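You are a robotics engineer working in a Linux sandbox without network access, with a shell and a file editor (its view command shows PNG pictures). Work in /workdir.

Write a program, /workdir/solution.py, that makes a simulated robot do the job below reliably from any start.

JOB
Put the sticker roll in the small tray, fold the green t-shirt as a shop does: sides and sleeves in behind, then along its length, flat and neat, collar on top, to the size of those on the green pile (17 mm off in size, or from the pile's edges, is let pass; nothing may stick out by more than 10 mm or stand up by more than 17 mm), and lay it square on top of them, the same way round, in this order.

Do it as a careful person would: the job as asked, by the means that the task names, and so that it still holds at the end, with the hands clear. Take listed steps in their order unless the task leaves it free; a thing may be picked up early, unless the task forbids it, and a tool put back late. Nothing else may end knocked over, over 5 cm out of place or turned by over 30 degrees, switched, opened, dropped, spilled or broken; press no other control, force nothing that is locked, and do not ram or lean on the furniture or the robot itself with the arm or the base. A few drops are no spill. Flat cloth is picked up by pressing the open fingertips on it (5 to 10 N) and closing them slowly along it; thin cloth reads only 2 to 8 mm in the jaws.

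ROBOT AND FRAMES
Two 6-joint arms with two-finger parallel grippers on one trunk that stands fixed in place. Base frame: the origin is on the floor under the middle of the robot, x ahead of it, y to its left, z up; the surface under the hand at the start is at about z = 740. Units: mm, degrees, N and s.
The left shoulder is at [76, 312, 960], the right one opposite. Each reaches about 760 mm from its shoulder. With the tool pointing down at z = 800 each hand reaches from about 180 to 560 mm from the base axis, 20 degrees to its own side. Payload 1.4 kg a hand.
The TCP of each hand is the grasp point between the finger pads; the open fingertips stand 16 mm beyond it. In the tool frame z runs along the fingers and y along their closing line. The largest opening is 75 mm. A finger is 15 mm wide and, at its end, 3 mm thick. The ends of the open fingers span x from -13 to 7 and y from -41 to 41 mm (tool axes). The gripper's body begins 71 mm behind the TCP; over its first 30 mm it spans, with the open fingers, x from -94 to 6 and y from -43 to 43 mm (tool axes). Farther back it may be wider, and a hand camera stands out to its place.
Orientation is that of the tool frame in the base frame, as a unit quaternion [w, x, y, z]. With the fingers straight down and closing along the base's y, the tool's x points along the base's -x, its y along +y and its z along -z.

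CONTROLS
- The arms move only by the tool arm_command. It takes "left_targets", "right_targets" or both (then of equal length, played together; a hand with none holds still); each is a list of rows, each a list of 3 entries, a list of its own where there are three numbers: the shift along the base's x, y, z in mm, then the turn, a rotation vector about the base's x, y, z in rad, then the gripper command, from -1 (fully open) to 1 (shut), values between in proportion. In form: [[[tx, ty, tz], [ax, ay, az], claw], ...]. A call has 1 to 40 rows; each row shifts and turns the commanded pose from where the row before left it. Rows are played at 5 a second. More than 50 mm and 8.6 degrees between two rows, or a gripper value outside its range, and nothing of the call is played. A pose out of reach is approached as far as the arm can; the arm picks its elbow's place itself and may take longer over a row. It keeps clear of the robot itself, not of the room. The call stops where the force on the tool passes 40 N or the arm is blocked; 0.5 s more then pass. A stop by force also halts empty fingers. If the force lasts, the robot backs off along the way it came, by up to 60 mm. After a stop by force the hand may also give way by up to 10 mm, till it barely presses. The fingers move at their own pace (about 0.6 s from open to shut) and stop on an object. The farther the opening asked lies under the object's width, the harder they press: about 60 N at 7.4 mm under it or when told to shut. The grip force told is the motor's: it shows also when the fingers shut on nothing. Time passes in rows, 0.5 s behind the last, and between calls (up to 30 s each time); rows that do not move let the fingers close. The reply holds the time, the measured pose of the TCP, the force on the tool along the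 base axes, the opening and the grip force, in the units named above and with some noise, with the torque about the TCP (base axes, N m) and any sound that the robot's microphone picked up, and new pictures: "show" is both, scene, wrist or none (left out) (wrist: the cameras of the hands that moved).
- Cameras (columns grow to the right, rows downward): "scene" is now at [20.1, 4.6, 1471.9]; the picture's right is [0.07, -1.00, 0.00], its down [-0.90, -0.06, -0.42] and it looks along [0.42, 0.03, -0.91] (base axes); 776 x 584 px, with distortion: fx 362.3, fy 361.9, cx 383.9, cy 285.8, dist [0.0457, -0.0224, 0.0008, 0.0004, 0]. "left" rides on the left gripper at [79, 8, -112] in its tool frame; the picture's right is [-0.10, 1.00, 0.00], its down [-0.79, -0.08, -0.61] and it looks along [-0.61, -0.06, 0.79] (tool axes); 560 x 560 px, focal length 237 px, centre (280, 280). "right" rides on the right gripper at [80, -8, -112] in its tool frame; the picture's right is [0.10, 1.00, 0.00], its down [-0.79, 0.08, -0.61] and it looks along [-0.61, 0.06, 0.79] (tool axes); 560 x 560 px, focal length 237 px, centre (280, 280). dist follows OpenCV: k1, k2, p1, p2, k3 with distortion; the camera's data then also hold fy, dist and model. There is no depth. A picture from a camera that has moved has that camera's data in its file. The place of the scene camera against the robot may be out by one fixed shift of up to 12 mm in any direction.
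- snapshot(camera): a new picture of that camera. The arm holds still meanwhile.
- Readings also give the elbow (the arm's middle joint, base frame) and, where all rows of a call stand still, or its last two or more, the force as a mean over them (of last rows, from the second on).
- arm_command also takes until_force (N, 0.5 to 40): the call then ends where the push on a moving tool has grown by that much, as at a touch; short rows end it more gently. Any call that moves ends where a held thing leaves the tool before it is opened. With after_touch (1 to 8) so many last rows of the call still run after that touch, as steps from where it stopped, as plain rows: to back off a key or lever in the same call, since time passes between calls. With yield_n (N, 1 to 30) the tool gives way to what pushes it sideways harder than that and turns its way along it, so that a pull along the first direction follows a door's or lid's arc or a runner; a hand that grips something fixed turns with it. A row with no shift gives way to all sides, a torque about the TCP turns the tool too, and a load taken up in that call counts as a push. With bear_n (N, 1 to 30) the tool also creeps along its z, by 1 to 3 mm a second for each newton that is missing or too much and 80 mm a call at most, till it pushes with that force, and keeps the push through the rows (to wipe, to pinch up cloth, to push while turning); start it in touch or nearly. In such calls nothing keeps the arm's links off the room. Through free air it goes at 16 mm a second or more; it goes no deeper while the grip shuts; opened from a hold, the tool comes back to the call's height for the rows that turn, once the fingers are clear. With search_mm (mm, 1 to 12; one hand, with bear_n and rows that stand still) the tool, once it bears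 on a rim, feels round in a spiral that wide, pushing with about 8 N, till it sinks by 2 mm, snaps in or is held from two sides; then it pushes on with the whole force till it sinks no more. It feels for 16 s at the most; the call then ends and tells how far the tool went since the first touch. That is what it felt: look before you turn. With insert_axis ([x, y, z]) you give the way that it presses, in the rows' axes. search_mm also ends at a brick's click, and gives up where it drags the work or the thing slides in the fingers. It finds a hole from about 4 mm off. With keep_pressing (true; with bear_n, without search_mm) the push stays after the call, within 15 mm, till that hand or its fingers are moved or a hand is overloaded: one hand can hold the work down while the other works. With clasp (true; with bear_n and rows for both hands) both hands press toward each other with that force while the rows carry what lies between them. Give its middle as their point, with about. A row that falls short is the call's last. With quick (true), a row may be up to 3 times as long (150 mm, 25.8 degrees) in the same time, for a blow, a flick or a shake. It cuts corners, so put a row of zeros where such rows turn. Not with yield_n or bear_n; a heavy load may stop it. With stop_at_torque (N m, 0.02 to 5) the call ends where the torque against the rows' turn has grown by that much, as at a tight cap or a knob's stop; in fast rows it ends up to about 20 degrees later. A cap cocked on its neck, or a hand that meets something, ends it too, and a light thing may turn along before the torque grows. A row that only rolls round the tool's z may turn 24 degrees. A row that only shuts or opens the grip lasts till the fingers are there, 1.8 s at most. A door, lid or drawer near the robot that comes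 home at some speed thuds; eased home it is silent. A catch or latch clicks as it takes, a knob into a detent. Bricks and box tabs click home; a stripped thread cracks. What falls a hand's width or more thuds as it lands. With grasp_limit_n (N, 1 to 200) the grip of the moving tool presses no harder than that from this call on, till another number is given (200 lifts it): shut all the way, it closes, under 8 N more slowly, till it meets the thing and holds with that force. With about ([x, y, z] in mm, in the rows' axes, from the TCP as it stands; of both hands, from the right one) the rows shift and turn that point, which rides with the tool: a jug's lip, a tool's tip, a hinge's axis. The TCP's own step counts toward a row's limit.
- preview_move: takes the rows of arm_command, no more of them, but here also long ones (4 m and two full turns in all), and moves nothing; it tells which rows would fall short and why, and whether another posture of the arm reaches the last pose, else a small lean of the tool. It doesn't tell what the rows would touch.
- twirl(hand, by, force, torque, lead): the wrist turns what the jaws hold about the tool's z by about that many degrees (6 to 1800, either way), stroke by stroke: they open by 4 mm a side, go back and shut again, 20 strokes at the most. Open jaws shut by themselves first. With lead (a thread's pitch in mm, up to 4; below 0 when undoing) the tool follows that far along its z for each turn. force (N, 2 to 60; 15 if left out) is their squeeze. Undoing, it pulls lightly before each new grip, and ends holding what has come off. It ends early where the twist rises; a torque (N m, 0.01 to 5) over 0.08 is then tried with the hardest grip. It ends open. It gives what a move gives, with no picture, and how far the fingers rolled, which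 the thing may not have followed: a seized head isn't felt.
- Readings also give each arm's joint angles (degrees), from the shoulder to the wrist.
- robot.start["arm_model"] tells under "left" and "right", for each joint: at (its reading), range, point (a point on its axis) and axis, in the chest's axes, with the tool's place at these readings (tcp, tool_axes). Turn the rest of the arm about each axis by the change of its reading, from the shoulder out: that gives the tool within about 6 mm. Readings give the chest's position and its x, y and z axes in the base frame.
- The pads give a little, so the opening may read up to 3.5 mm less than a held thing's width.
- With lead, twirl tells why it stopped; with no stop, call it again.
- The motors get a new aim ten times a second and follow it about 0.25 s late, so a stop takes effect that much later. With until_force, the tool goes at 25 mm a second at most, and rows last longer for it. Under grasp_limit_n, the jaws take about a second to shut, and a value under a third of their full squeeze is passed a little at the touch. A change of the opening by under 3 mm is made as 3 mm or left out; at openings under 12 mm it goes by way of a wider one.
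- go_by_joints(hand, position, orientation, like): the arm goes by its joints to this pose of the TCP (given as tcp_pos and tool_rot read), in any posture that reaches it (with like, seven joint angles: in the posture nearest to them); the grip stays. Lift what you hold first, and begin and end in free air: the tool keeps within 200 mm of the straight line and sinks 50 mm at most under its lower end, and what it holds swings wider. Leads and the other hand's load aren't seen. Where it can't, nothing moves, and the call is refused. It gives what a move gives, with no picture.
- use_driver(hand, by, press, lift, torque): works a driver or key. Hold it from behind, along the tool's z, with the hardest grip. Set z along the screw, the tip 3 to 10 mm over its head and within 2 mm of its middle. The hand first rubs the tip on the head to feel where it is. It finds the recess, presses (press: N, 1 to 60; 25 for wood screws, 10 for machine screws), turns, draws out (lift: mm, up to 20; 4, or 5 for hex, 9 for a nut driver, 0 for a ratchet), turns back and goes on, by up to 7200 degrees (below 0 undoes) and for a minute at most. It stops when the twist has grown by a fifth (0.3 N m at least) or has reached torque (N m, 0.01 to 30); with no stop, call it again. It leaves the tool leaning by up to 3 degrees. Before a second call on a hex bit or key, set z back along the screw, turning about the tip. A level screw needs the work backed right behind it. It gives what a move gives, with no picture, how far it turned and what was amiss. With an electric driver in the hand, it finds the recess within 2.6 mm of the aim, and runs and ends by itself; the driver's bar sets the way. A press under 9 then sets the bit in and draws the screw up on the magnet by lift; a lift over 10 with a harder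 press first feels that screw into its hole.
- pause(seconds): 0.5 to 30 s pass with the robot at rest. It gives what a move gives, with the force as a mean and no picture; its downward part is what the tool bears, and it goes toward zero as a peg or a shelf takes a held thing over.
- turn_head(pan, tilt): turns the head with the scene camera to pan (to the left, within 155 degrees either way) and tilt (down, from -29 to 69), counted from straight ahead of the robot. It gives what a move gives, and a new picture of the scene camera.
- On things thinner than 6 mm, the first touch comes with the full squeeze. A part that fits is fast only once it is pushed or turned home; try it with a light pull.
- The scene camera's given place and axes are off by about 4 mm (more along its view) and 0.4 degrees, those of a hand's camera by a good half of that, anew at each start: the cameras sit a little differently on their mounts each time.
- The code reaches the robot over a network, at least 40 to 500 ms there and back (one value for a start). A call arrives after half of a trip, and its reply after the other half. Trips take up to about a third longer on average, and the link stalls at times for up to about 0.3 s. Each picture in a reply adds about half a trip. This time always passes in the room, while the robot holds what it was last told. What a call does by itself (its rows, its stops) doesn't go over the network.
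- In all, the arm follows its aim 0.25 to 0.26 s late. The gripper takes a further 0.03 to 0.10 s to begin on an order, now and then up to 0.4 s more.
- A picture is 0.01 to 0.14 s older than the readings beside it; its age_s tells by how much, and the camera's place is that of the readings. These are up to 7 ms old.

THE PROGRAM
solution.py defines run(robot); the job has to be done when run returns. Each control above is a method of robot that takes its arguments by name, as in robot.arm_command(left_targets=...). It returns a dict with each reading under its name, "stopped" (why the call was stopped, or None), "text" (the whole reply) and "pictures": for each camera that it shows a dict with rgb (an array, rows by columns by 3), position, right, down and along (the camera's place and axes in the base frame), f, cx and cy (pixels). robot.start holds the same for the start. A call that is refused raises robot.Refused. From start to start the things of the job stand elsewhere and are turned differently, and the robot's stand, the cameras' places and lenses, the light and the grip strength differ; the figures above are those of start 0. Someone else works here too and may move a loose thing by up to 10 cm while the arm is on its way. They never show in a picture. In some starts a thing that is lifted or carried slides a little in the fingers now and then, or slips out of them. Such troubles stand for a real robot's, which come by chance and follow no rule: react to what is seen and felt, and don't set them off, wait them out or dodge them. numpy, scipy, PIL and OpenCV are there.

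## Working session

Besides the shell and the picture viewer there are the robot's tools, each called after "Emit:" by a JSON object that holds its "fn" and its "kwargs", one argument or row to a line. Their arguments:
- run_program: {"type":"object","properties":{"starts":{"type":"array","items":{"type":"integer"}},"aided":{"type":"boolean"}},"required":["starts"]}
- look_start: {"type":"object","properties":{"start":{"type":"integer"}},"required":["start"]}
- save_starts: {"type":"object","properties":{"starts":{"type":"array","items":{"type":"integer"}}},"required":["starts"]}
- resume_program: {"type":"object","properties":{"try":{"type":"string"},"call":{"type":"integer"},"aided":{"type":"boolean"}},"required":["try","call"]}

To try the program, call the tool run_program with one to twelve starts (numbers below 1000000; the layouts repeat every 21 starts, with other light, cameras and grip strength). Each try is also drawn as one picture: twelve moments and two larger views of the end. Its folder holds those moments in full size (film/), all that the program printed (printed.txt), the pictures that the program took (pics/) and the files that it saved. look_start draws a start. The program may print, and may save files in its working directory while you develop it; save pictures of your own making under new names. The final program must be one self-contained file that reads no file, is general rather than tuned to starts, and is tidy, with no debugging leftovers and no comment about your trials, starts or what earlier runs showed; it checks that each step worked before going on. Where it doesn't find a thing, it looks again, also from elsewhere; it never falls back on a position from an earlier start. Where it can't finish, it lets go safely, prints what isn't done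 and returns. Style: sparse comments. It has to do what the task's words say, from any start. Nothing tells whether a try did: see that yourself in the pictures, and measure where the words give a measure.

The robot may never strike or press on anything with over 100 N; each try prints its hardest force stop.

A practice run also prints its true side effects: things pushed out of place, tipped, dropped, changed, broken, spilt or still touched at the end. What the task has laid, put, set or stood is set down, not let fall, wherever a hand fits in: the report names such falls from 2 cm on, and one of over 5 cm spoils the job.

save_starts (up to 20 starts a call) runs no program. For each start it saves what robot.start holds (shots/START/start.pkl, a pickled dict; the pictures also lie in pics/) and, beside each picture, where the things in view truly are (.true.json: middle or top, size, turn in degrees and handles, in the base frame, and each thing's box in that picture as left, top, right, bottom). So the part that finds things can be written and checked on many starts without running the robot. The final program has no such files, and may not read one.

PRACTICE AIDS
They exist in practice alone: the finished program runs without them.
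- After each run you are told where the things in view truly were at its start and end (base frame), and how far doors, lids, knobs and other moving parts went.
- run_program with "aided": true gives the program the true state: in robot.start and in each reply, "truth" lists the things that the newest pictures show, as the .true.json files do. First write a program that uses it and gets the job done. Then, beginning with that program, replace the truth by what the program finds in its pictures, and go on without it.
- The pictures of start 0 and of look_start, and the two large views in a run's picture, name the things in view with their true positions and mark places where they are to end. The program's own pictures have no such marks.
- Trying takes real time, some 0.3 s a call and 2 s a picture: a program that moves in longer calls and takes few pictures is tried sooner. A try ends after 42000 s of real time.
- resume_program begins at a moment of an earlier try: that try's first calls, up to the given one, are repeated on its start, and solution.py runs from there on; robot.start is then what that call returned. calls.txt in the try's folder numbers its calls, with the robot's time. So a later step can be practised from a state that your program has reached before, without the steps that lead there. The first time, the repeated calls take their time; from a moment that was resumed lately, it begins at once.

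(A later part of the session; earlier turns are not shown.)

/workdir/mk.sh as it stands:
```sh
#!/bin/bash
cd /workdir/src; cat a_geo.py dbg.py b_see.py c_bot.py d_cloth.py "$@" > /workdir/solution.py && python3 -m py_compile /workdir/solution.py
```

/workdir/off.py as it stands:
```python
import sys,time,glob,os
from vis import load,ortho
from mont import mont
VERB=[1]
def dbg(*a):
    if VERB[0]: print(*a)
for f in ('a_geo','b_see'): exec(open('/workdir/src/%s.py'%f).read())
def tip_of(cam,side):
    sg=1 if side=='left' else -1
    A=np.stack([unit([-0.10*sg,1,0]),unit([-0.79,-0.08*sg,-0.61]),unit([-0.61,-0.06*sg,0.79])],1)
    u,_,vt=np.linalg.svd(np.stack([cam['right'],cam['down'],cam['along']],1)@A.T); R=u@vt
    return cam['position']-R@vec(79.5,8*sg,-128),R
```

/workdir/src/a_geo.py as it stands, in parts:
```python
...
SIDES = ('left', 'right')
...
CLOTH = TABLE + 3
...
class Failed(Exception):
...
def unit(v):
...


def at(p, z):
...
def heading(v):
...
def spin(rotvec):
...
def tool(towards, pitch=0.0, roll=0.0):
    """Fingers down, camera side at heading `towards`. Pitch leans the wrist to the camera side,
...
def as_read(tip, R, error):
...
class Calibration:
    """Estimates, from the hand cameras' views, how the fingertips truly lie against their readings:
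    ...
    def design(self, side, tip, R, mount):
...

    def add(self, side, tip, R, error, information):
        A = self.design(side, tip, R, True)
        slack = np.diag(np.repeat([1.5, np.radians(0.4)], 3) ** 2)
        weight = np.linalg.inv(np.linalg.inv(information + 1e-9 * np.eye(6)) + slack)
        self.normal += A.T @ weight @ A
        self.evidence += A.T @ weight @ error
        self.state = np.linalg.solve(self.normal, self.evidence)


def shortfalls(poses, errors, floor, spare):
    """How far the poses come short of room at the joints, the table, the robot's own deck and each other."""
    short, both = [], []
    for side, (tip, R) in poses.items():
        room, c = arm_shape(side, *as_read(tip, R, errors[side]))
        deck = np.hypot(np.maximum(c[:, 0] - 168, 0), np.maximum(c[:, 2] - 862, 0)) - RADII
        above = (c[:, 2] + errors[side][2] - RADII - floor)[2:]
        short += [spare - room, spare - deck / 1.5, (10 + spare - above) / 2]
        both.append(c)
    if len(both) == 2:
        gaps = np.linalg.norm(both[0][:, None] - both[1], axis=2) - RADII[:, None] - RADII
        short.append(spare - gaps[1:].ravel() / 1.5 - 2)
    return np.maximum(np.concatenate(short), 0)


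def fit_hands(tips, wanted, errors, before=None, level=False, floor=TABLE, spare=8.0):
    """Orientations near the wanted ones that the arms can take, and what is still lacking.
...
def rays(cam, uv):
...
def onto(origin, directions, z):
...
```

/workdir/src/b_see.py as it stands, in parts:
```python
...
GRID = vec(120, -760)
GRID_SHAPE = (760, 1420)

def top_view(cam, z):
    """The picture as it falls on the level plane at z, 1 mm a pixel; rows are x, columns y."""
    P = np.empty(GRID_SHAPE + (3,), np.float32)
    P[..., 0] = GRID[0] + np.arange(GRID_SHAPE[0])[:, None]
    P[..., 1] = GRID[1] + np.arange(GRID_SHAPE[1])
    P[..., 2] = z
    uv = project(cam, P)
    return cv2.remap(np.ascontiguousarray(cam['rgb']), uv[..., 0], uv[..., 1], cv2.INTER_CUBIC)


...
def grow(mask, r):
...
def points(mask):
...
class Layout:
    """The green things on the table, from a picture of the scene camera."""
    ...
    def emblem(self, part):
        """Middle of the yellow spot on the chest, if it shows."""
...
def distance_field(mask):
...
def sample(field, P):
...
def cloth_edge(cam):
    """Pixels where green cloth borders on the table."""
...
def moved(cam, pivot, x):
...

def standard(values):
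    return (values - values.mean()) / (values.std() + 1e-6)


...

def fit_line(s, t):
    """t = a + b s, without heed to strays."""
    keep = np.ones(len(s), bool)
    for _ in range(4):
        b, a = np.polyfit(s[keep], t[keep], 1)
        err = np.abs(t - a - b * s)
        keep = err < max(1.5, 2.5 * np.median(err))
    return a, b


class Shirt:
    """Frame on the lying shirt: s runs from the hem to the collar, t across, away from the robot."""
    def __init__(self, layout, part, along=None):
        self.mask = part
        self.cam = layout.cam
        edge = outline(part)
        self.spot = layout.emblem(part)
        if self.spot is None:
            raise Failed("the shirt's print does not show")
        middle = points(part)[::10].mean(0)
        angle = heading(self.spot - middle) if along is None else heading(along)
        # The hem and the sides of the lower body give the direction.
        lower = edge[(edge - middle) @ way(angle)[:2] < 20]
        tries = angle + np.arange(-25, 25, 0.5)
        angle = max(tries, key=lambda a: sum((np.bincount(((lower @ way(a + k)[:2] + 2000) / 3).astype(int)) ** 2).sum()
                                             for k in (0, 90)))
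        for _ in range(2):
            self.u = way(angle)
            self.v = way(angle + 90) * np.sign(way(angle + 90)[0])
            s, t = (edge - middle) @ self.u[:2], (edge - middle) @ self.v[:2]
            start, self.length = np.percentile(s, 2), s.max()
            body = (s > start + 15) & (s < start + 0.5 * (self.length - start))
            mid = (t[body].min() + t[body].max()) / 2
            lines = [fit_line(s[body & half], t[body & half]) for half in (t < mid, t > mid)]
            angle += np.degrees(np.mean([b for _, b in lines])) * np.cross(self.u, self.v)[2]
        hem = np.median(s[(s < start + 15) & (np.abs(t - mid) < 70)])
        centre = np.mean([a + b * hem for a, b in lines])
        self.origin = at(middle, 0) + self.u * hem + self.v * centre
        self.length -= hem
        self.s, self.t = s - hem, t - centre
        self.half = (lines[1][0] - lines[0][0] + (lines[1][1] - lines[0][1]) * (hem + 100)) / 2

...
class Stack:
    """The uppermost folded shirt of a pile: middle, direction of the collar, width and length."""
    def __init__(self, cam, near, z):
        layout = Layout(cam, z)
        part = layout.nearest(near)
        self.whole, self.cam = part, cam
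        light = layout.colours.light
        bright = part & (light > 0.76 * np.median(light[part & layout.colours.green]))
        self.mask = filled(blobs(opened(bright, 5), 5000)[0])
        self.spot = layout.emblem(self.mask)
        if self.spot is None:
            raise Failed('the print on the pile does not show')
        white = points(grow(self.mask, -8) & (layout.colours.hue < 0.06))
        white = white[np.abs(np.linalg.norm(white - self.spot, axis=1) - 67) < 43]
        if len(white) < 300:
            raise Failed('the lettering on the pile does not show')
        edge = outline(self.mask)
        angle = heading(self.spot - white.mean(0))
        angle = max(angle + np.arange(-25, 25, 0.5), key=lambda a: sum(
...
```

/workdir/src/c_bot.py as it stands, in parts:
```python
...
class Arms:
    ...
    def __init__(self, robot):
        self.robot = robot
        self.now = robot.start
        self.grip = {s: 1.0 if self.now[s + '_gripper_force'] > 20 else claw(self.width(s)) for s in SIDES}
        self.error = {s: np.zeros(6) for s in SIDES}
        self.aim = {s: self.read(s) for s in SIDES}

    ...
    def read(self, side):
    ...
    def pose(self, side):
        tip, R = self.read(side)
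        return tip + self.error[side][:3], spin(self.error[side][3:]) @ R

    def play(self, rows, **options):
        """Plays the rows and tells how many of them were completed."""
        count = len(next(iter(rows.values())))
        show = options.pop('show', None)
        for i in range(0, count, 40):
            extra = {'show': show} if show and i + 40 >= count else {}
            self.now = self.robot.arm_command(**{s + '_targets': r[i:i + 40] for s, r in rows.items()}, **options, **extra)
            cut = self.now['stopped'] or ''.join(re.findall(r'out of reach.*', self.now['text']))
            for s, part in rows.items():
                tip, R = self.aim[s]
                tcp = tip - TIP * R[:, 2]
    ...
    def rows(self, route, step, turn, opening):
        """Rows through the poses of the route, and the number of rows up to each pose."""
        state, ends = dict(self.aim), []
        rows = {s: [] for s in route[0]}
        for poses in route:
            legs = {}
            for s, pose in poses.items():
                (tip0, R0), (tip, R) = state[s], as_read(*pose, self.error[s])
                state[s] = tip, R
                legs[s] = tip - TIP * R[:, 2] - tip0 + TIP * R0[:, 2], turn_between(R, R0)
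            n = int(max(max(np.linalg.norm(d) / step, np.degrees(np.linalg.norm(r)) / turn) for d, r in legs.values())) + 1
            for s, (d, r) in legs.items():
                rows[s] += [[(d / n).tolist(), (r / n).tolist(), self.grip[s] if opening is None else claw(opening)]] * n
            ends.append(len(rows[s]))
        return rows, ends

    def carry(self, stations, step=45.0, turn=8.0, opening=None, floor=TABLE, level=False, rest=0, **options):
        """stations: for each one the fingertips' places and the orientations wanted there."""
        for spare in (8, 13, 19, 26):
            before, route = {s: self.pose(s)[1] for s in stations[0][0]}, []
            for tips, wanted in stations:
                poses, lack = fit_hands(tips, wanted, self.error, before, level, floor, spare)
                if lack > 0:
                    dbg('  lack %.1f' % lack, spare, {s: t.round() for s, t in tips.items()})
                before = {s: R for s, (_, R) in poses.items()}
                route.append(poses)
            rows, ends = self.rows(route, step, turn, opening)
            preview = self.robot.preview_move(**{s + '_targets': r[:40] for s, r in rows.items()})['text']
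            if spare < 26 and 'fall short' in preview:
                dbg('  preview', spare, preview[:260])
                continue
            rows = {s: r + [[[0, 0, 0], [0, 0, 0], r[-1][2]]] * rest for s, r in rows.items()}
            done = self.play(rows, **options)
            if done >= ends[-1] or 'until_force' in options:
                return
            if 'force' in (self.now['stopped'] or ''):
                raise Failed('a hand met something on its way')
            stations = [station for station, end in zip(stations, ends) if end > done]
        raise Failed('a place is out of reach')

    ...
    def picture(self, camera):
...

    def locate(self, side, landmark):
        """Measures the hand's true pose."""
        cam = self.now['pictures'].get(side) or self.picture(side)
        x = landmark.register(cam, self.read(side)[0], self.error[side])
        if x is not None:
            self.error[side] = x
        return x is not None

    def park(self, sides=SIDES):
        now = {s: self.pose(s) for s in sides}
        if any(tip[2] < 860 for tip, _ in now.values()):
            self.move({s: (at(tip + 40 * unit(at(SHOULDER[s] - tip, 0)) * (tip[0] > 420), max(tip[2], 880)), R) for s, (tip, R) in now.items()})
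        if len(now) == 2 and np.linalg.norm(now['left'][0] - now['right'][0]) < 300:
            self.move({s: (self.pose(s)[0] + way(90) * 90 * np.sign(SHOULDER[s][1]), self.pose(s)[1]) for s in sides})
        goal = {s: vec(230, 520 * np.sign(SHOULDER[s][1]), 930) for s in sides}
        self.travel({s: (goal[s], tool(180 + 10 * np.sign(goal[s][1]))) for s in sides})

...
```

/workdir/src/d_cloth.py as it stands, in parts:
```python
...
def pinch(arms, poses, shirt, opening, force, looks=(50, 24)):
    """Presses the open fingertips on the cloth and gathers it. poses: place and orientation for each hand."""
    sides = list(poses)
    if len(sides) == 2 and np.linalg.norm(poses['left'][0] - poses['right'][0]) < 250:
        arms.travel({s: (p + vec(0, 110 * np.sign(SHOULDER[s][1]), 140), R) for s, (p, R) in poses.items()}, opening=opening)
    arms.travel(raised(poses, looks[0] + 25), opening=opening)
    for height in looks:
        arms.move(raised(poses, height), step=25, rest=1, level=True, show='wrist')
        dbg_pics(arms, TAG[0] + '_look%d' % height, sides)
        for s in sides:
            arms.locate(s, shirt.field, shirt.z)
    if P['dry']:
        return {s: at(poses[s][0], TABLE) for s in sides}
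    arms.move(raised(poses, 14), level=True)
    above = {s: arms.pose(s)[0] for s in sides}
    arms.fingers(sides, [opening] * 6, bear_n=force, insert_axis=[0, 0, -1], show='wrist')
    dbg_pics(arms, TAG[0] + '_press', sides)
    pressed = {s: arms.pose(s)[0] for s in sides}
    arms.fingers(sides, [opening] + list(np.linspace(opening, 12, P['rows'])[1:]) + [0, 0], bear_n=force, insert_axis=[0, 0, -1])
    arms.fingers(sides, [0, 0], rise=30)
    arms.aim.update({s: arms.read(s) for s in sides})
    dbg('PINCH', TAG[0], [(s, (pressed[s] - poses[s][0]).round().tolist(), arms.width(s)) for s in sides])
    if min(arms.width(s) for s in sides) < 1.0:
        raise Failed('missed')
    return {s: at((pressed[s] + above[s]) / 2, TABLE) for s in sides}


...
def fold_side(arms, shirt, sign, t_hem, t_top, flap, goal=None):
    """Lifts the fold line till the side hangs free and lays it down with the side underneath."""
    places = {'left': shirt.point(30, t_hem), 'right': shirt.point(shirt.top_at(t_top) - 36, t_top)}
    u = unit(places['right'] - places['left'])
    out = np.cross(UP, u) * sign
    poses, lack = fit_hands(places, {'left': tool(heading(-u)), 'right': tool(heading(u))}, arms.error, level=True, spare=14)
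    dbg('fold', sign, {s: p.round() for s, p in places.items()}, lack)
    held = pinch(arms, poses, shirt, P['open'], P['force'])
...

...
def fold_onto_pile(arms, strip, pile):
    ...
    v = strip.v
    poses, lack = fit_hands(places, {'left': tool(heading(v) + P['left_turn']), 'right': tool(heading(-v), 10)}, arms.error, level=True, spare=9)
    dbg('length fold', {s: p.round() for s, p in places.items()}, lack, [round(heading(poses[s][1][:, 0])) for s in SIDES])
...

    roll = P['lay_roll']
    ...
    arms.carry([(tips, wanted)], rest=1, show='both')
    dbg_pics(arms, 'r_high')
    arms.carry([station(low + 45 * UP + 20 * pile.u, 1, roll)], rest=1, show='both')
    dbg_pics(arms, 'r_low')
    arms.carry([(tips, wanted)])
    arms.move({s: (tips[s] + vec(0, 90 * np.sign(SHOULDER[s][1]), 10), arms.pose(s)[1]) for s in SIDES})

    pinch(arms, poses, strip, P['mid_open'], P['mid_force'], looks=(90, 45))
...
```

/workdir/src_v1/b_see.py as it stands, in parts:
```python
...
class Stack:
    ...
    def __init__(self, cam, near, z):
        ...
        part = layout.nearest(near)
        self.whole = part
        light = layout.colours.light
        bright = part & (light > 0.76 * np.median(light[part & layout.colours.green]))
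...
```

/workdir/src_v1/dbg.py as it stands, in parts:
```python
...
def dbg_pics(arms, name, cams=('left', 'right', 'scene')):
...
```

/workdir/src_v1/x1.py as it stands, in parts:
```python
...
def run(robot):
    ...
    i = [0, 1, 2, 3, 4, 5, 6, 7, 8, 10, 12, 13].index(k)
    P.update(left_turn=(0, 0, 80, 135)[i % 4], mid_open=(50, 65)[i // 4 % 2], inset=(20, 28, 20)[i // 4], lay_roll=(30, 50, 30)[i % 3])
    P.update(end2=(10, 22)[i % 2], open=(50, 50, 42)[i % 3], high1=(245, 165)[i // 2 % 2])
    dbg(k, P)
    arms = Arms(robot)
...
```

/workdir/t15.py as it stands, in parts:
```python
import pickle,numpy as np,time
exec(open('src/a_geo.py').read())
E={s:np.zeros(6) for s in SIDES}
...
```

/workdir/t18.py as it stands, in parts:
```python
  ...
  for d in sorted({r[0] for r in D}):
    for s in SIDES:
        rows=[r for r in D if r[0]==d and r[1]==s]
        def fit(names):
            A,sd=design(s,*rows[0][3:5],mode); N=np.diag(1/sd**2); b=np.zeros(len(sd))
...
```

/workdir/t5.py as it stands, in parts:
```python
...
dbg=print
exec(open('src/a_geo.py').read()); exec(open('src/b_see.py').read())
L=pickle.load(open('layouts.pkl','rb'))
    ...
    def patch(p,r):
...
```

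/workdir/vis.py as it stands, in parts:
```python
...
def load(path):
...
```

```bash
cd /workdir && python3 - <<'EOF'
s=open('src/b_see.py').read()
a=s.index('def standard'); b=s.index('def fit_line')
new='''def fit_outline(cam, pivot, guess, field, z, thick):
    """The hand's error that lays its camera's cloth edges on the known outline, as equations M @ error = y."""
    uv = cloth_edge(cam)
    view = rays(cam, uv[::max(1, len(uv) // 900)]) if len(uv) > 100 else None
    scale = np.repeat([10.0, np.radians(3)], 3)

    def ground(x):
        eye = moved(cam, pivot, x)['position']
        P = onto(eye, view @ spin(x[3:]).T, z)
        return P, P - eye

    x = np.array(guess, float)
    for gate in (28, 12, 5) if view is not None else ():
        P, sight = ground(x)
        far = np.linalg.norm(sight, axis=1)
        use = (np.abs(sample(field, P)) < gate * np.maximum(1, far / 300)) & (far < 480)
        if thick:
            # Seen across the cloth, a thick edge hides the table behind it.
            use &= sample(field, P + 4 * sight / -sight[:, 2:]) - sample(field, P) < 1.5
        if use.sum() < 80:
            return None
        weight = 1 / np.maximum(1, (far[use] / 220) ** 2)
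        fit = least_squares(lambda y: np.r_[sample(field, ground((y - 10) * scale)[0][use]) * weight, 0.5 * gate * (y - 10 - guess / scale)],
                            x / scale + 10, diff_step=1e-3, loss='cauchy', f_scale=gate / 4, max_nfev=20)
        x = (fit.x - 10) * scale
    if view is None:
        return None
    misfit = np.median(np.abs(fit.fun[:-6]))
    dbg('  outline', x[:3].round(1), np.degrees(x[3:]).round(1), 'step', (x - guess)[:3].round(1), 'n', use.sum(), 'misfit %.2f' % misfit)
    if misfit > 1.5 or np.abs((x - guess) / scale).max() > 3.2:
        return None
    M = np.linalg.qr(fit.jac[:-6] / scale, mode='r') / (20 if thick else 5)
    return M, M @ x


class Print:
    """The print on a shirt, as the scene camera sees it on the plane at z."""

    def __init__(self, cam, part, z):
        red = top_view(cam, z)[..., 0].astype(np.float32)
        inner = grow(part, -12)
        ink = inner & (red > np.median(red[inner]) + 50)
        if ink.sum() < 300:
            raise Failed('the print on a shirt does not show')
        near = grow(ink, 14) & inner
        cells = np.argwhere(near)
        (i0, j0), (i1, j1) = cells.min(0), cells.max(0) + 1
        self.patch = np.where(near, red, np.median(red[inner]))[i0:i1, j0:j1].astype(np.float32)
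        self.corner = GRID + (i0, j0)
        self.middle = at(points(ink).mean(0), z)

    def offset(self, cam, reach):
        """How far from its known place the print appears in this picture, if it shows."""
        shape = np.add(self.patch.shape, 2 * reach)
        red = top_view(cam, self.middle[2], self.corner - reach, shape)[..., 0].astype(np.float32)
        score = cv2.matchTemplate(red, self.patch, cv2.TM_CCOEFF_NORMED)
        best = np.unravel_index(score.argmax(), score.shape)
        dbg('  print', np.subtract(best, reach), 'score %.2f' % score.max())
        return at(np.subtract(best, reach), 0) if score.max() > 0.7 else None

    def fit(self, cam, pivot, guess, sigma):
        """The line of sight to the print, as equations M @ error = y."""
        cam = moved(cam, pivot, guess)
        offset = self.offset(cam, 35)
        if offset is None:
            return None
        sight = unit(self.middle - cam['position'])
        across = (np.eye(3) - np.outer(sight, sight)) / sigma
        M = across @ np.c_[np.eye(3), np.cross(np.eye(3), self.middle - pivot).T]
        return M, M @ guess - across @ offset


'''
s=s[:a]+new+s[b:]
s=s.replace('''def top_view(cam, z):
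    """The picture as it falls on the level plane at z, 1 mm a pixel; rows are x, columns y."""
    P = np.empty(GRID_SHAPE + (3,), np.float32)
    P[..., 0] = GRID[0] + np.arange(GRID_SHAPE[0])[:, None]
    P[..., 1] = GRID[1] + np.arange(GRID_SHAPE[1])
''','''def top_view(cam, z, corner=GRID, shape=GRID_SHAPE):
    """The picture as it falls on the level plane at z, 1 mm a pixel; rows are x, columns y."""
    P = np.empty((*shape, 3), np.float32)
    P[..., 0] = corner[0] + np.arange(shape[0])[:, None]
    P[..., 1] = corner[1] + np.arange(shape[1])
''')
s=s.replace("        self.cam = layout.cam\n","        self.field, self.z = distance_field(part), layout.z\n        self.print = Print(layout.cam, part, layout.z)\n").replace("        self.whole, self.cam = part, cam\n","        self.whole = part\n")
s=s.replace("        self.spot = layout.emblem(self.mask)\n","        self.print = Print(cam, self.mask, z)\n        self.spot = layout.emblem(self.mask)\n")
open('src/b_see.py','w').write(s)

s=open('src/a_geo.py').read()
a=s.index('    def add(self'); b=s.index('def shortfalls')
s=s[:a]+'''    def add(self, side, tip, R, M, y):
        """Takes in equations M @ error = y of unit spread."""
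        A = M @ self.design(side, tip, R, True)
        slack = np.diag(np.repeat([1.5, np.radians(0.4)], 3) ** 2)
        weighted = A.T @ np.linalg.inv(np.eye(len(M)) + M @ slack @ M.T)
        self.normal += weighted @ A
        self.evidence += weighted @ y
        self.state = np.linalg.solve(self.normal, self.evidence)


'''+s[b:]
open('src/a_geo.py','w').write(s)

s=open('src/c_bot.py').read()
s=s.replace("        self.error = {s: np.zeros(6) for s in SIDES}\n","        self.calibration = Calibration()\n")
s=s.replace('''        tip, R = self.read(side)
        return tip + self.error[side][:3], spin(self.error[side][3:]) @ R
''','''        tip, R = self.read(side)
        error = self.calibration.error(side, tip, R)
        return tip + error[:3], spin(error[3:]) @ R

    def camera(self, side):
        """The hand camera's newest picture, with its true place."""
        tip, R = self.read(side)
        return moved(self.now['pictures'].get(side) or self.picture(side), tip, self.calibration.error(side, tip, R, True))

    def fit(self, tips, wanted, before=None, **options):
        errors = {s: self.calibration.error(s, tips[s], (before or wanted)[s]) for s in tips}
        return fit_hands(tips, wanted, errors, before, **options)
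''')
s=s.replace("as_read(*pose, self.error[s])","as_read(*pose, self.calibration.error(s, *pose))")
s=s.replace("fit_hands(tips, wanted, self.error, before, level, floor, spare)","self.fit(tips, wanted, before, level=level, floor=floor, spare=spare)")
a=s.index('    def locate'); b=s.index('    def park')
s=s[:a]+'''    def locate(self, side, measure):
        """Improves the calibration by what the hand's camera shows; tells whether the landmark was seen."""
        tip, R = self.read(side)
        found = measure(self.now['pictures'].get(side) or self.picture(side), tip, self.calibration.error(side, tip, R, True))
        if found:
            self.calibration.add(side, tip, R, *found)
        return bool(found)

'''+s[b:]
open('src/c_bot.py','w').write(s)

s=open('src/d_cloth.py').read()
s=s.replace("            arms.locate(s, shirt.field, shirt.z)\n","""            arms.locate(s, lambda *view: fit_outline(*view, shirt.field, shirt.z, shirt.z > CLOTH))
            if shirt.z > CLOTH:
                arms.locate(s, lambda *view: shirt.print.fit(*view, 2.5))
""")
s=s.replace("fit_hands(places, {'left': tool(heading(-u)), 'right': tool(heading(u))}, arms.error,","arms.fit(places, {'left': tool(heading(-u)), 'right': tool(heading(u))},")
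s=s.replace("poses, lack = fit_hands(places, {'left': tool(heading(v) + P['left_turn']), 'right': tool(heading(-v), 10)}, arms.error,","poses, lack = arms.fit(places, {'left': tool(heading(v) + P['left_turn']), 'right': tool(heading(-v), 10)},")
s=s.replace("""    dbg_pics(arms, 'r_high')
""","""    for s in SIDES:
        arms.locate(s, lambda *view: pile.print.fit(*view, 1.5))
""").replace("""    dbg_pics(arms, 'r_low')
""","""    dbg_pics(arms, 'r_low')
    for s in SIDES:
        arms.locate(s, lambda *view: pile.print.fit(*view, 1.5))
""")
open('src/d_cloth.py','w').write(s)
EOF
cat > t19.py <<'EOF'
from off import *
VERB[0]=0
for d in sorted(glob.glob('runs/013_start*')):
  cam=load(d+'/map0.png'); L=Layout(cam); sh=Shirt(L,L.parts[0])
  for z in (778,):
    pile=Stack(cam,points(L.parts[1]).mean(0),z)
    C=Calibration()
    def loc(n,s,m):
        c=load(d+'/%s_%s.png'%(n,s)); tip,R=tip_of(c,s); f=m(c,tip,C.error(s,tip,R,True))
        if f: C.add(s,tip,R,*f)
        else: print('none',n,s)
    def offs(names,pr):
        o=[]
        for s in SIDES:
            for n in names:
                c=load(d+'/%s_%s.png'%(n,s)); tip,R=tip_of(c,s); v=pr.offset(moved(c,tip,C.error(s,tip,R,True)),35); o.append(None if v is None else v[:2].astype(int).tolist())
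        return o
    for n in ('a_look50','a_look24','b_look50','b_look24'):
        for s in SIDES: loc(n,s,lambda *v:fit_outline(*v,sh.field,743,False))
    o1=offs(('r_high','r_low'),pile.print)
    for n in ('r_high','r_low'):
        for s in SIDES: loc(n,s,lambda *v:pile.print.fit(*v,1.5))
    o2=offs(('r_high','r_low'),pile.print); o3=offs(('c_look90','c_look45'),sh.print)
    for n in ('c_look90','c_look45'):
        for s in SIDES: loc(n,s,lambda *v:fit_outline(*v,sh.field,743,True)); loc(n,s,lambda *v:sh.print.fit(*v,2.5))
    print(d[-7:],z,o1,o2,offs(('r_high','r_low'),pile.print),'| c',o3,offs(('c_look90','c_look45'),sh.print))
EOF
python3 t19.py | tr -d ' '
```

```text
nonec_look45left
nonec_look45left
_start0778[[7,-9],[7,-10],[-2,-6],[-3,-6]][[2,-1],[0,-1],[-1,-1],[-1,-2]][[2,-1],[0,-1],[-1,-1],[-1,-2]]|c[[-1,3],None,[1,0],[0,1]][[-1,2],None,[2,-1],[2,0]]
nonec_look90left
nonec_look45left
_start1778[[16,-15],[20,-15],[2,-9],[1,-13]][[1,-3],[1,1],[0,-1],[-2,-5]][[1,-3],[2,0],[0,-1],[-2,-5]]|c[None,None,[2,3],[3,3]][None,None,[0,1],[1,1]]
nonec_look90left
nonec_look45left
nonec_look45left
start17778[[2,-8],[4,-10],[-6,-9],[-7,-12]][[-1,-1],[1,-2],[-2,-2],[-2,-3]][[0,-1],[2,-2],[-1,-1],[-2,-3]]|c[None,None,[-1,1],[0,0]][None,None,[1,0],[2,-1]]
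nonec_look90left
nonec_look90right
nonec_look45left
_start3778[[6,-7],[8,-8],[-4,-7],[-4,-10]][[1,-1],[1,-1],[-1,-1],[-1,-4]][[1,-2],[2,-2],[-1,-1],[-1,-4]]|c[None,None,[1,-3],[2,-3]][None,None,[1,-1],[2,-1]]
nonec_look90left
nonec_look90left
nonec_look45left
nonec_look45left
_start6778[[4,-14],[7,-14],[-2,-6],[-4,-10]][[1,-2],[1,-1],[0,-1],[-2,-4]][[1,-3],[1,-2],[0,-1],[-2,-4]]|c[None,None,[-2,-4],[-2,-5]][None,None,[-1,-1],[0,-2]]
nonec_look90left
nonec_look90right
nonec_look45left
_start7778[[17,-1],[20,-3],[0,-6],[-1,-7]][[0,0],[2,-1],[-1,-1],[-1,-3]][[0,0],[2,-1],[-2,-1],[-2,-3]]|c[None,None,[-14,2],[-10,-2]][None,None,[-4,1],[0,-1]]
```

```bash
cd /workdir && python3 - <<'EOF'
s=open('src/x1.py').read()
a=s.index("    P.update(left_turn"); b=s.index("    dbg(k, P)")
s=s[:a]+"""    V = dict(mid_open=(50, 62)[i % 2], arc=(0.3, 0.9)[i // 2 % 2], lay_roll=(15, 35, 55)[i % 3], end2=(10, 20)[i // 6], left_turn=135 if i in (5, 11) else 0)
    P.update(V)
"""+s[b:].replace("dbg(k, P)","dbg('PARAM', k, V)")
open('src/x1.py','w').write(s)
EOF
./mk.sh x1.py
```

```text
(no output)
```

Emit:
{"fn": "run_program", "kwargs": {
  "starts": [0,1,2,3,4,5,6,7,8,10,12,13],
  "aided": true
}}

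```text
start 0: the program ran to its end; ended at 173 s after 93 calls; force stops 0; side effects: none; picture: runs/014_start0/film.png
truly, at the start (base frame, mm): sticker roll middle [529.0, 326.0, 754.0], turned 89.0 degrees; green t-shirt middle [449.0, 51.0, 742.0], its own corners (two of the hem, then the upper outer ends) [[615.0, 283.0, 742.0], [282.0, 283.0, 742.0], [196.0, -63.0, 743.0], [701.0, -63.0, 743.0]], the middle of its top edge [448.0, -151.0, 742.0], 100% lying open; folded green t-shirt middle [395.0, -293.0, 771.0], turned -88.0 degrees; folded green t-shirt middle [396.0, -287.0, 750.0], turned -91.0 degrees; small tray middle [611.0, -279.0, 751.0], turned 167.0 degrees
truly, at the end (base frame, mm): sticker roll middle [529.0, 326.0, 754.0], turned 89.0 degrees; prize dish top [611.0, -279.0, 744.0], turned 167.0 degrees; green t-shirt middle [377.0, -305.0, 793.0], its own corners (two of the hem, then the upper outer ends) [[439.0, -243.0, 792.0], [410.0, -403.0, 742.0], [446.0, -320.0, 783.0], [423.0, -295.0, 787.0]], the middle of its top edge [484.0, -291.0, 783.0], 30% lying open; folded green t-shirt middle [395.0, -293.0, 771.0], turned -88.0 degrees; folded green t-shirt middle [396.0, -287.0, 750.0], turned -91.0 degrees

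start 1: the program ran to its end; ended at 139 s after 95 calls; force stops 0; side effects: none; picture: runs/014_start1/film.png
truly, at the start (base frame, mm): sticker roll middle [339.0, 261.0, 754.0], turned 170.0 degrees; prize dish top [627.0, -376.0, 744.0], turned -180.0 degrees; green t-shirt middle [427.0, -12.0, 742.0], its own corners (two of the hem, then the upper outer ends) [[577.0, 231.0, 742.0], [245.0, 208.0, 742.0], [184.0, -144.0, 743.0], [687.0, -109.0, 743.0]], the middle of its top edge [442.0, -214.0, 742.0], 100% lying open; folded green t-shirt middle [424.0, -375.0, 771.0], turned -83.0 degrees; folded green t-shirt middle [424.0, -367.0, 750.0], turned -86.0 degrees; small tray middle [627.0, -376.0, 751.0], turned -180.0 degrees
truly, at the end (base frame, mm): sticker roll middle [339.0, 261.0, 754.0], turned 170.0 degrees; prize dish top [627.0, -376.0, 744.0], turned -180.0 degrees; green t-shirt middle [399.0, -375.0, 800.0], its own corners (two of the hem, then the upper outer ends) [[464.0, -329.0, 798.0], [471.0, -438.0, 788.0], [467.0, -369.0, 783.0], [421.0, -364.0, 787.0]], the middle of its top edge [504.0, -342.0, 791.0], 27% lying open; folded green t-shirt middle [424.0, -375.0, 771.0], turned -83.0 degrees; folded green t-shirt middle [424.0, -367.0, 750.0], turned -86.0 degrees

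start 2: the program ran to its end; ended at 157 s after 95 calls; force stops 0; side effects: none; picture: runs/014_start2/film.png
truly, at the start (base frame, mm): sticker roll middle [323.0, 312.0, 754.0], turned 46.0 degrees; prize dish top [631.0, -318.0, 744.0], turned -166.0 degrees; green t-shirt middle [405.0, 5.0, 742.0], its own corners (two of the hem, then the upper outer ends) [[525.0, 264.0, 742.0], [198.0, 202.0, 742.0], [179.0, -155.0, 743.0], [675.0, -60.0, 743.0]], the middle of its top edge [443.0, -194.0, 742.0], 100% lying open; folded green t-shirt middle [423.0, -343.0, 771.0], turned -85.0 degrees; folded green t-shirt middle [421.0, -342.0, 750.0], turned -88.0 degrees
truly, at the end (base frame, mm): sticker roll middle [323.0, 312.0, 754.0], turned 46.0 degrees; prize dish top [631.0, -318.0, 744.0], turned -166.0 degrees; green t-shirt middle [367.0, -365.0, 801.0], its own corners (two of the hem, then the upper outer ends) [[396.0, -287.0, 788.0], [416.0, -450.0, 774.0], [445.0, -374.0, 782.0], [388.0, -312.0, 782.0]], the middle of its top edge [444.0, -318.0, 783.0], 26% lying open; folded green t-shirt middle [423.0, -343.0, 771.0], turned -85.0 degrees; folded green t-shirt middle [421.0, -342.0, 750.0], turned -88.0 degrees

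start 3: the program ran to its end; ended at 142 s after 93 calls; force stops 0; side effects: none; picture: runs/014_start3/film.png
truly, at the start (base frame, mm): sticker roll middle [402.0, 421.0, 754.0], turned 55.0 degrees; prize dish top [621.0, -303.0, 744.0], turned 170.0 degrees; green t-shirt middle [415.0, 85.0, 742.0], its own corners (two of the hem, then the upper outer ends) [[553.0, 335.0, 742.0], [222.0, 295.0, 742.0], [178.0, -59.0, 743.0], [679.0, 1.0, 743.0]], the middle of its top edge [439.0, -116.0, 742.0], 100% lying open; folded green t-shirt middle [406.0, -259.0, 771.0], turned -86.0 degrees; folded green t-shirt middle [405.0, -256.0, 750.0], turned -89.0 degrees; small tray middle [621.0, -303.0, 751.0], turned 170.0 degrees
truly, at the end (base frame, mm): sticker roll middle [402.0, 421.0, 754.0], turned 55.0 degrees; prize dish top [621.0, -303.0, 744.0], turned 170.0 degrees; green t-shirt middle [357.0, -259.0, 798.0], its own corners (two of the hem, then the upper outer ends) [[403.0, -171.0, 782.0], [428.0, -344.0, 786.0], [408.0, -259.0, 788.0], [402.0, -216.0, 790.0]], the middle of its top edge [451.0, -240.0, 785.0], 28% lying open; folded green t-shirt middle [406.0, -259.0, 771.0], turned -86.0 degrees; folded green t-shirt middle [405.0, -256.0, 750.0], turned -89.0 degrees

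start 4: the program ran to its end; ended at 136 s after 96 calls; force stops 0; side effects: none; picture: runs/014_start4/film.png
truly, at the start (base frame, mm): sticker roll middle [425.0, 365.0, 754.0], turned 29.0 degrees; prize dish top [601.0, -327.0, 744.0], turned 173.0 degrees; green t-shirt middle [439.0, 47.0, 742.0], its own corners (two of the hem, then the upper outer ends) [[610.0, 276.0, 742.0], [277.0, 282.0, 742.0], [185.0, -63.0, 743.0], [690.0, -72.0, 743.0]], the middle of its top edge [436.0, -156.0, 742.0], 100% lying open; folded green t-shirt middle [386.0, -316.0, 771.0], turned -77.0 degrees; folded green t-shirt middle [384.0, -309.0, 750.0], turned -80.0 degrees; small tray middle [601.0, -327.0, 751.0], turned 173.0 degrees
truly, at the end (base frame, mm): sticker roll middle [425.0, 365.0, 754.0], turned 29.0 degrees; prize dish top [601.0, -327.0, 744.0], turned 173.0 degrees; green t-shirt middle [358.0, -344.0, 792.0], its own corners (two of the hem, then the upper outer ends) [[448.0, -227.0, 793.0], [398.0, -466.0, 744.0], [435.0, -364.0, 790.0], [403.0, -309.0, 786.0]], the middle of its top edge [456.0, -307.0, 784.0], 30% lying open; folded green t-shirt middle [386.0, -316.0, 771.0], turned -77.0 degrees; folded green t-shirt middle [384.0, -309.0, 750.0], turned -80.0 degrees

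start 5: the program ran to its end; ended at 195 s after 98 calls; force stops 0; side effects: none; picture: runs/014_start5/film.png
truly, at the start (base frame, mm): sticker roll middle [315.0, 269.0, 754.0], turned -128.0 degrees; prize dish top [649.0, -321.0, 744.0], turned -179.0 degrees; green t-shirt middle [435.0, 8.0, 742.0], its own corners (two of the hem, then the upper outer ends) [[566.0, 261.0, 742.0], [237.0, 214.0, 742.0], [201.0, -141.0, 743.0], [701.0, -70.0, 743.0]], the middle of its top edge [463.0, -193.0, 742.0], 100% lying open; folded green t-shirt middle [443.0, -347.0, 771.0], turned -85.0 degrees; folded green t-shirt middle [441.0, -345.0, 750.0], turned -88.0 degrees; small tray middle [649.0, -321.0, 751.0], turned -179.0 degrees
truly, at the end (base frame, mm): sticker roll middle [311.0, 283.0, 754.0], turned -144.0 degrees; prize dish top [649.0, -321.0, 744.0], turned -179.0 degrees; green t-shirt middle [425.0, -342.0, 795.0], its own corners (two of the hem, then the upper outer ends) [[465.0, -304.0, 783.0], [503.0, -405.0, 789.0], [485.0, -337.0, 785.0], [470.0, -249.0, 759.0]], the middle of its top edge [539.0, -328.0, 783.0], 33% lying open; folded green t-shirt middle [440.0, -348.0, 771.0], turned -86.0 degrees; folded green t-shirt middle [438.0, -345.0, 750.0], turned -88.0 degrees

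start 6: the program ran to its end; ended at 152 s after 96 calls; force stops 0; side effects: none; picture: runs/014_start6/film.png
truly, at the start (base frame, mm): sticker roll middle [437.0, 368.0, 754.0], turned -34.0 degrees; prize dish top [658.0, -340.0, 744.0], turned -178.0 degrees; green t-shirt middle [444.0, 15.0, 742.0], its own corners (two of the hem, then the upper outer ends) [[584.0, 264.0, 742.0], [253.0, 228.0, 742.0], [206.0, -126.0, 743.0], [707.0, -71.0, 743.0]], the middle of its top edge [466.0, -186.0, 742.0], 100% lying open; folded green t-shirt middle [451.0, -349.0, 771.0], turned -84.0 degrees; folded green t-shirt middle [451.0, -344.0, 750.0], turned -86.0 degrees
truly, at the end (base frame, mm): sticker roll middle [437.0, 368.0, 754.0], turned -34.0 degrees; prize dish top [658.0, -340.0, 744.0], turned -178.0 degrees; green t-shirt middle [395.0, -371.0, 793.0], its own corners (two of the hem, then the upper outer ends) [[458.0, -312.0, 791.0], [374.0, -508.0, 742.0], [469.0, -395.0, 783.0], [467.0, -310.0, 788.0]], the middle of its top edge [513.0, -359.0, 783.0], 30% lying open; folded green t-shirt middle [451.0, -349.0, 771.0], turned -84.0 degrees; folded green t-shirt middle [451.0, -344.0, 750.0], turned -86.0 degrees

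start 7: the program ran to its end; ended at 107 s after 71 calls; force stops 1, the hardest at 48 N; side effects: prize tee is still touched; picture: runs/014_start7/film.png
truly, at the start (base frame, mm): sticker roll middle [441.0, 458.0, 754.0], turned 69.0 degrees; prize dish top [636.0, -193.0, 744.0], turned -175.0 degrees; green t-shirt middle [416.0, 119.0, 742.0], its own corners (two of the hem, then the upper outer ends) [[547.0, 372.0, 742.0], [217.0, 324.0, 742.0], [183.0, -31.0, 743.0], [682.0, 42.0, 743.0]], the middle of its top edge [445.0, -82.0, 742.0], 100% lying open; folded green t-shirt middle [423.0, -240.0, 771.0], turned -70.0 degrees; folded green t-shirt middle [421.0, -232.0, 750.0], turned -72.0 degrees; small tray middle [636.0, -193.0, 751.0], turned -175.0 degrees
truly, at the end (base frame, mm): sticker roll middle [441.0, 458.0, 754.0], turned 69.0 degrees; prize dish top [636.0, -193.0, 744.0], turned -175.0 degrees; green t-shirt middle [403.0, 148.0, 749.0], its own corners (two of the hem, then the upper outer ends) [[441.0, 370.0, 741.0], [343.0, 360.0, 742.0], [458.0, 52.0, 741.0], [384.0, 33.0, 745.0]], the middle of its top edge [384.0, -41.0, 752.0], 50% lying open; folded green t-shirt middle [421.0, -232.0, 750.0], turned -72.0 degrees; folded green t-shirt middle [423.0, -240.0, 771.0], turned -70.0 degrees; small tray middle [636.0, -193.0, 751.0], turned -175.0 degrees
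failed ['c'] a hand met something on its way

start 8: the program ran to its end; ended at 133 s after 95 calls; force stops 0; side effects: none; picture: runs/014_start8/film.png
truly, at the start (base frame, mm): sticker roll middle [394.0, 363.0, 754.0], turned -121.0 degrees; prize dish top [657.0, -303.0, 744.0], turned -180.0 degrees; green t-shirt middle [455.0, 59.0, 742.0], its own corners (two of the hem, then the upper outer ends) [[603.0, 303.0, 742.0], [271.0, 277.0, 742.0], [212.0, -75.0, 743.0], [715.0, -36.0, 743.0]], the middle of its top edge [470.0, -143.0, 742.0], 100% lying open; folded green t-shirt middle [450.0, -291.0, 771.0], turned -91.0 degrees; folded green t-shirt middle [448.0, -290.0, 750.0], turned -94.0 degrees; small tray middle [657.0, -303.0, 751.0], turned -180.0 degrees
truly, at the end (base frame, mm): sticker roll middle [394.0, 363.0, 754.0], turned -121.0 degrees; prize dish top [657.0, -303.0, 744.0], turned -180.0 degrees; green t-shirt middle [436.0, -296.0, 795.0], its own corners (two of the hem, then the upper outer ends) [[523.0, -197.0, 798.0], [522.0, -386.0, 787.0], [513.0, -322.0, 785.0], [483.0, -291.0, 788.0]], the middle of its top edge [550.0, -294.0, 783.0], 32% lying open; folded green t-shirt middle [450.0, -291.0, 771.0], turned -91.0 degrees; folded green t-shirt middle [448.0, -290.0, 750.0], turned -94.0 degrees

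start 10: the program ran to its end; ended at 142 s after 95 calls; force stops 0; side effects: none; picture: runs/014_start10/film.png
truly, at the start (base frame, mm): sticker roll middle [374.0, 333.0, 754.0], turned -78.0 degrees; prize dish top [632.0, -282.0, 744.0], turned -170.0 degrees; green t-shirt middle [417.0, 49.0, 742.0], its own corners (two of the hem, then the upper outer ends) [[546.0, 304.0, 742.0], [217.0, 252.0, 742.0], [186.0, -104.0, 743.0], [685.0, -25.0, 743.0]], the middle of its top edge [449.0, -151.0, 742.0], 100% lying open; folded green t-shirt middle [428.0, -297.0, 771.0], turned -84.0 degrees; folded green t-shirt middle [426.0, -295.0, 750.0], turned -87.0 degrees; small tray middle [632.0, -282.0, 751.0], turned -170.0 degrees
truly, at the end (base frame, mm): sticker roll middle [374.0, 333.0, 754.0], turned -78.0 degrees; prize dish top [632.0, -282.0, 744.0], turned -170.0 degrees; green t-shirt middle [408.0, -310.0, 797.0], its own corners (two of the hem, then the upper outer ends) [[496.0, -232.0, 790.0], [478.0, -375.0, 784.0], [480.0, -314.0, 783.0], [434.0, -297.0, 800.0]], the middle of its top edge [507.0, -284.0, 792.0], 29% lying open; folded green t-shirt middle [428.0, -297.0, 771.0], turned -84.0 degrees; folded green t-shirt middle [426.0, -295.0, 750.0], turned -87.0 degrees

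start 12: the program ran to its end; ended at 155 s after 95 calls; force stops 0; side effects: none; picture: runs/014_start12/film.png
truly, at the start (base frame, mm): sticker roll middle [368.0, 304.0, 754.0], turned 178.0 degrees; prize dish top [658.0, -322.0, 744.0], turned -177.0 degrees; green t-shirt middle [437.0, 29.0, 742.0], its own corners (two of the hem, then the upper outer ends) [[572.0, 281.0, 742.0], [242.0, 238.0, 742.0], [202.0, -117.0, 743.0], [702.0, -52.0, 743.0]], the middle of its top edge [463.0, -172.0, 742.0], 100% lying open; folded green t-shirt middle [448.0, -333.0, 771.0], turned -85.0 degrees; folded green t-shirt middle [446.0, -330.0, 750.0], turned -87.0 degrees
truly, at the end (base frame, mm): sticker roll middle [368.0, 304.0, 754.0], turned 178.0 degrees; prize dish top [658.0, -322.0, 744.0], turned -177.0 degrees; green t-shirt middle [398.0, -347.0, 796.0], its own corners (two of the hem, then the upper outer ends) [[469.0, -307.0, 786.0], [464.0, -424.0, 780.0], [470.0, -351.0, 783.0], [452.0, -342.0, 799.0]], the middle of its top edge [507.0, -330.0, 783.0], 29% lying open; folded green t-shirt middle [448.0, -333.0, 771.0], turned -85.0 degrees; folded green t-shirt middle [446.0, -330.0, 750.0], turned -87.0 degrees

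start 13: the program ran to its end; ended at 174 s after 96 calls; force stops 0; side effects: none; picture: runs/014_start13/film.png
truly, at the start (base frame, mm): sticker roll middle [349.0, 299.0, 754.0], turned -109.0 degrees; green t-shirt middle [421.0, 31.0, 742.0], its own corners (two of the hem, then the upper outer ends) [[559.0, 281.0, 742.0], [228.0, 241.0, 742.0], [184.0, -113.0, 743.0], [686.0, -53.0, 743.0]], the middle of its top edge [446.0, -171.0, 742.0], 100% lying open; folded green t-shirt middle [437.0, -323.0, 771.0], turned -86.0 degrees; folded green t-shirt middle [435.0, -319.0, 750.0], turned -89.0 degrees; small tray middle [639.0, -322.0, 751.0], turned -177.0 degrees
truly, at the end (base frame, mm): sticker roll middle [349.0, 299.0, 754.0], turned -109.0 degrees; prize dish top [639.0, -322.0, 744.0], turned -177.0 degrees; green t-shirt middle [388.0, -323.0, 797.0], its own corners (two of the hem, then the upper outer ends) [[433.0, -285.0, 783.0], [471.0, -390.0, 787.0], [427.0, -338.0, 787.0], [440.0, -244.0, 783.0]], the middle of its top edge [506.0, -313.0, 783.0], 30% lying open; folded green t-shirt middle [437.0, -323.0, 771.0], turned -86.0 degrees; folded green t-shirt middle [435.0, -319.0, 750.0], turned -89.0 degrees
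```

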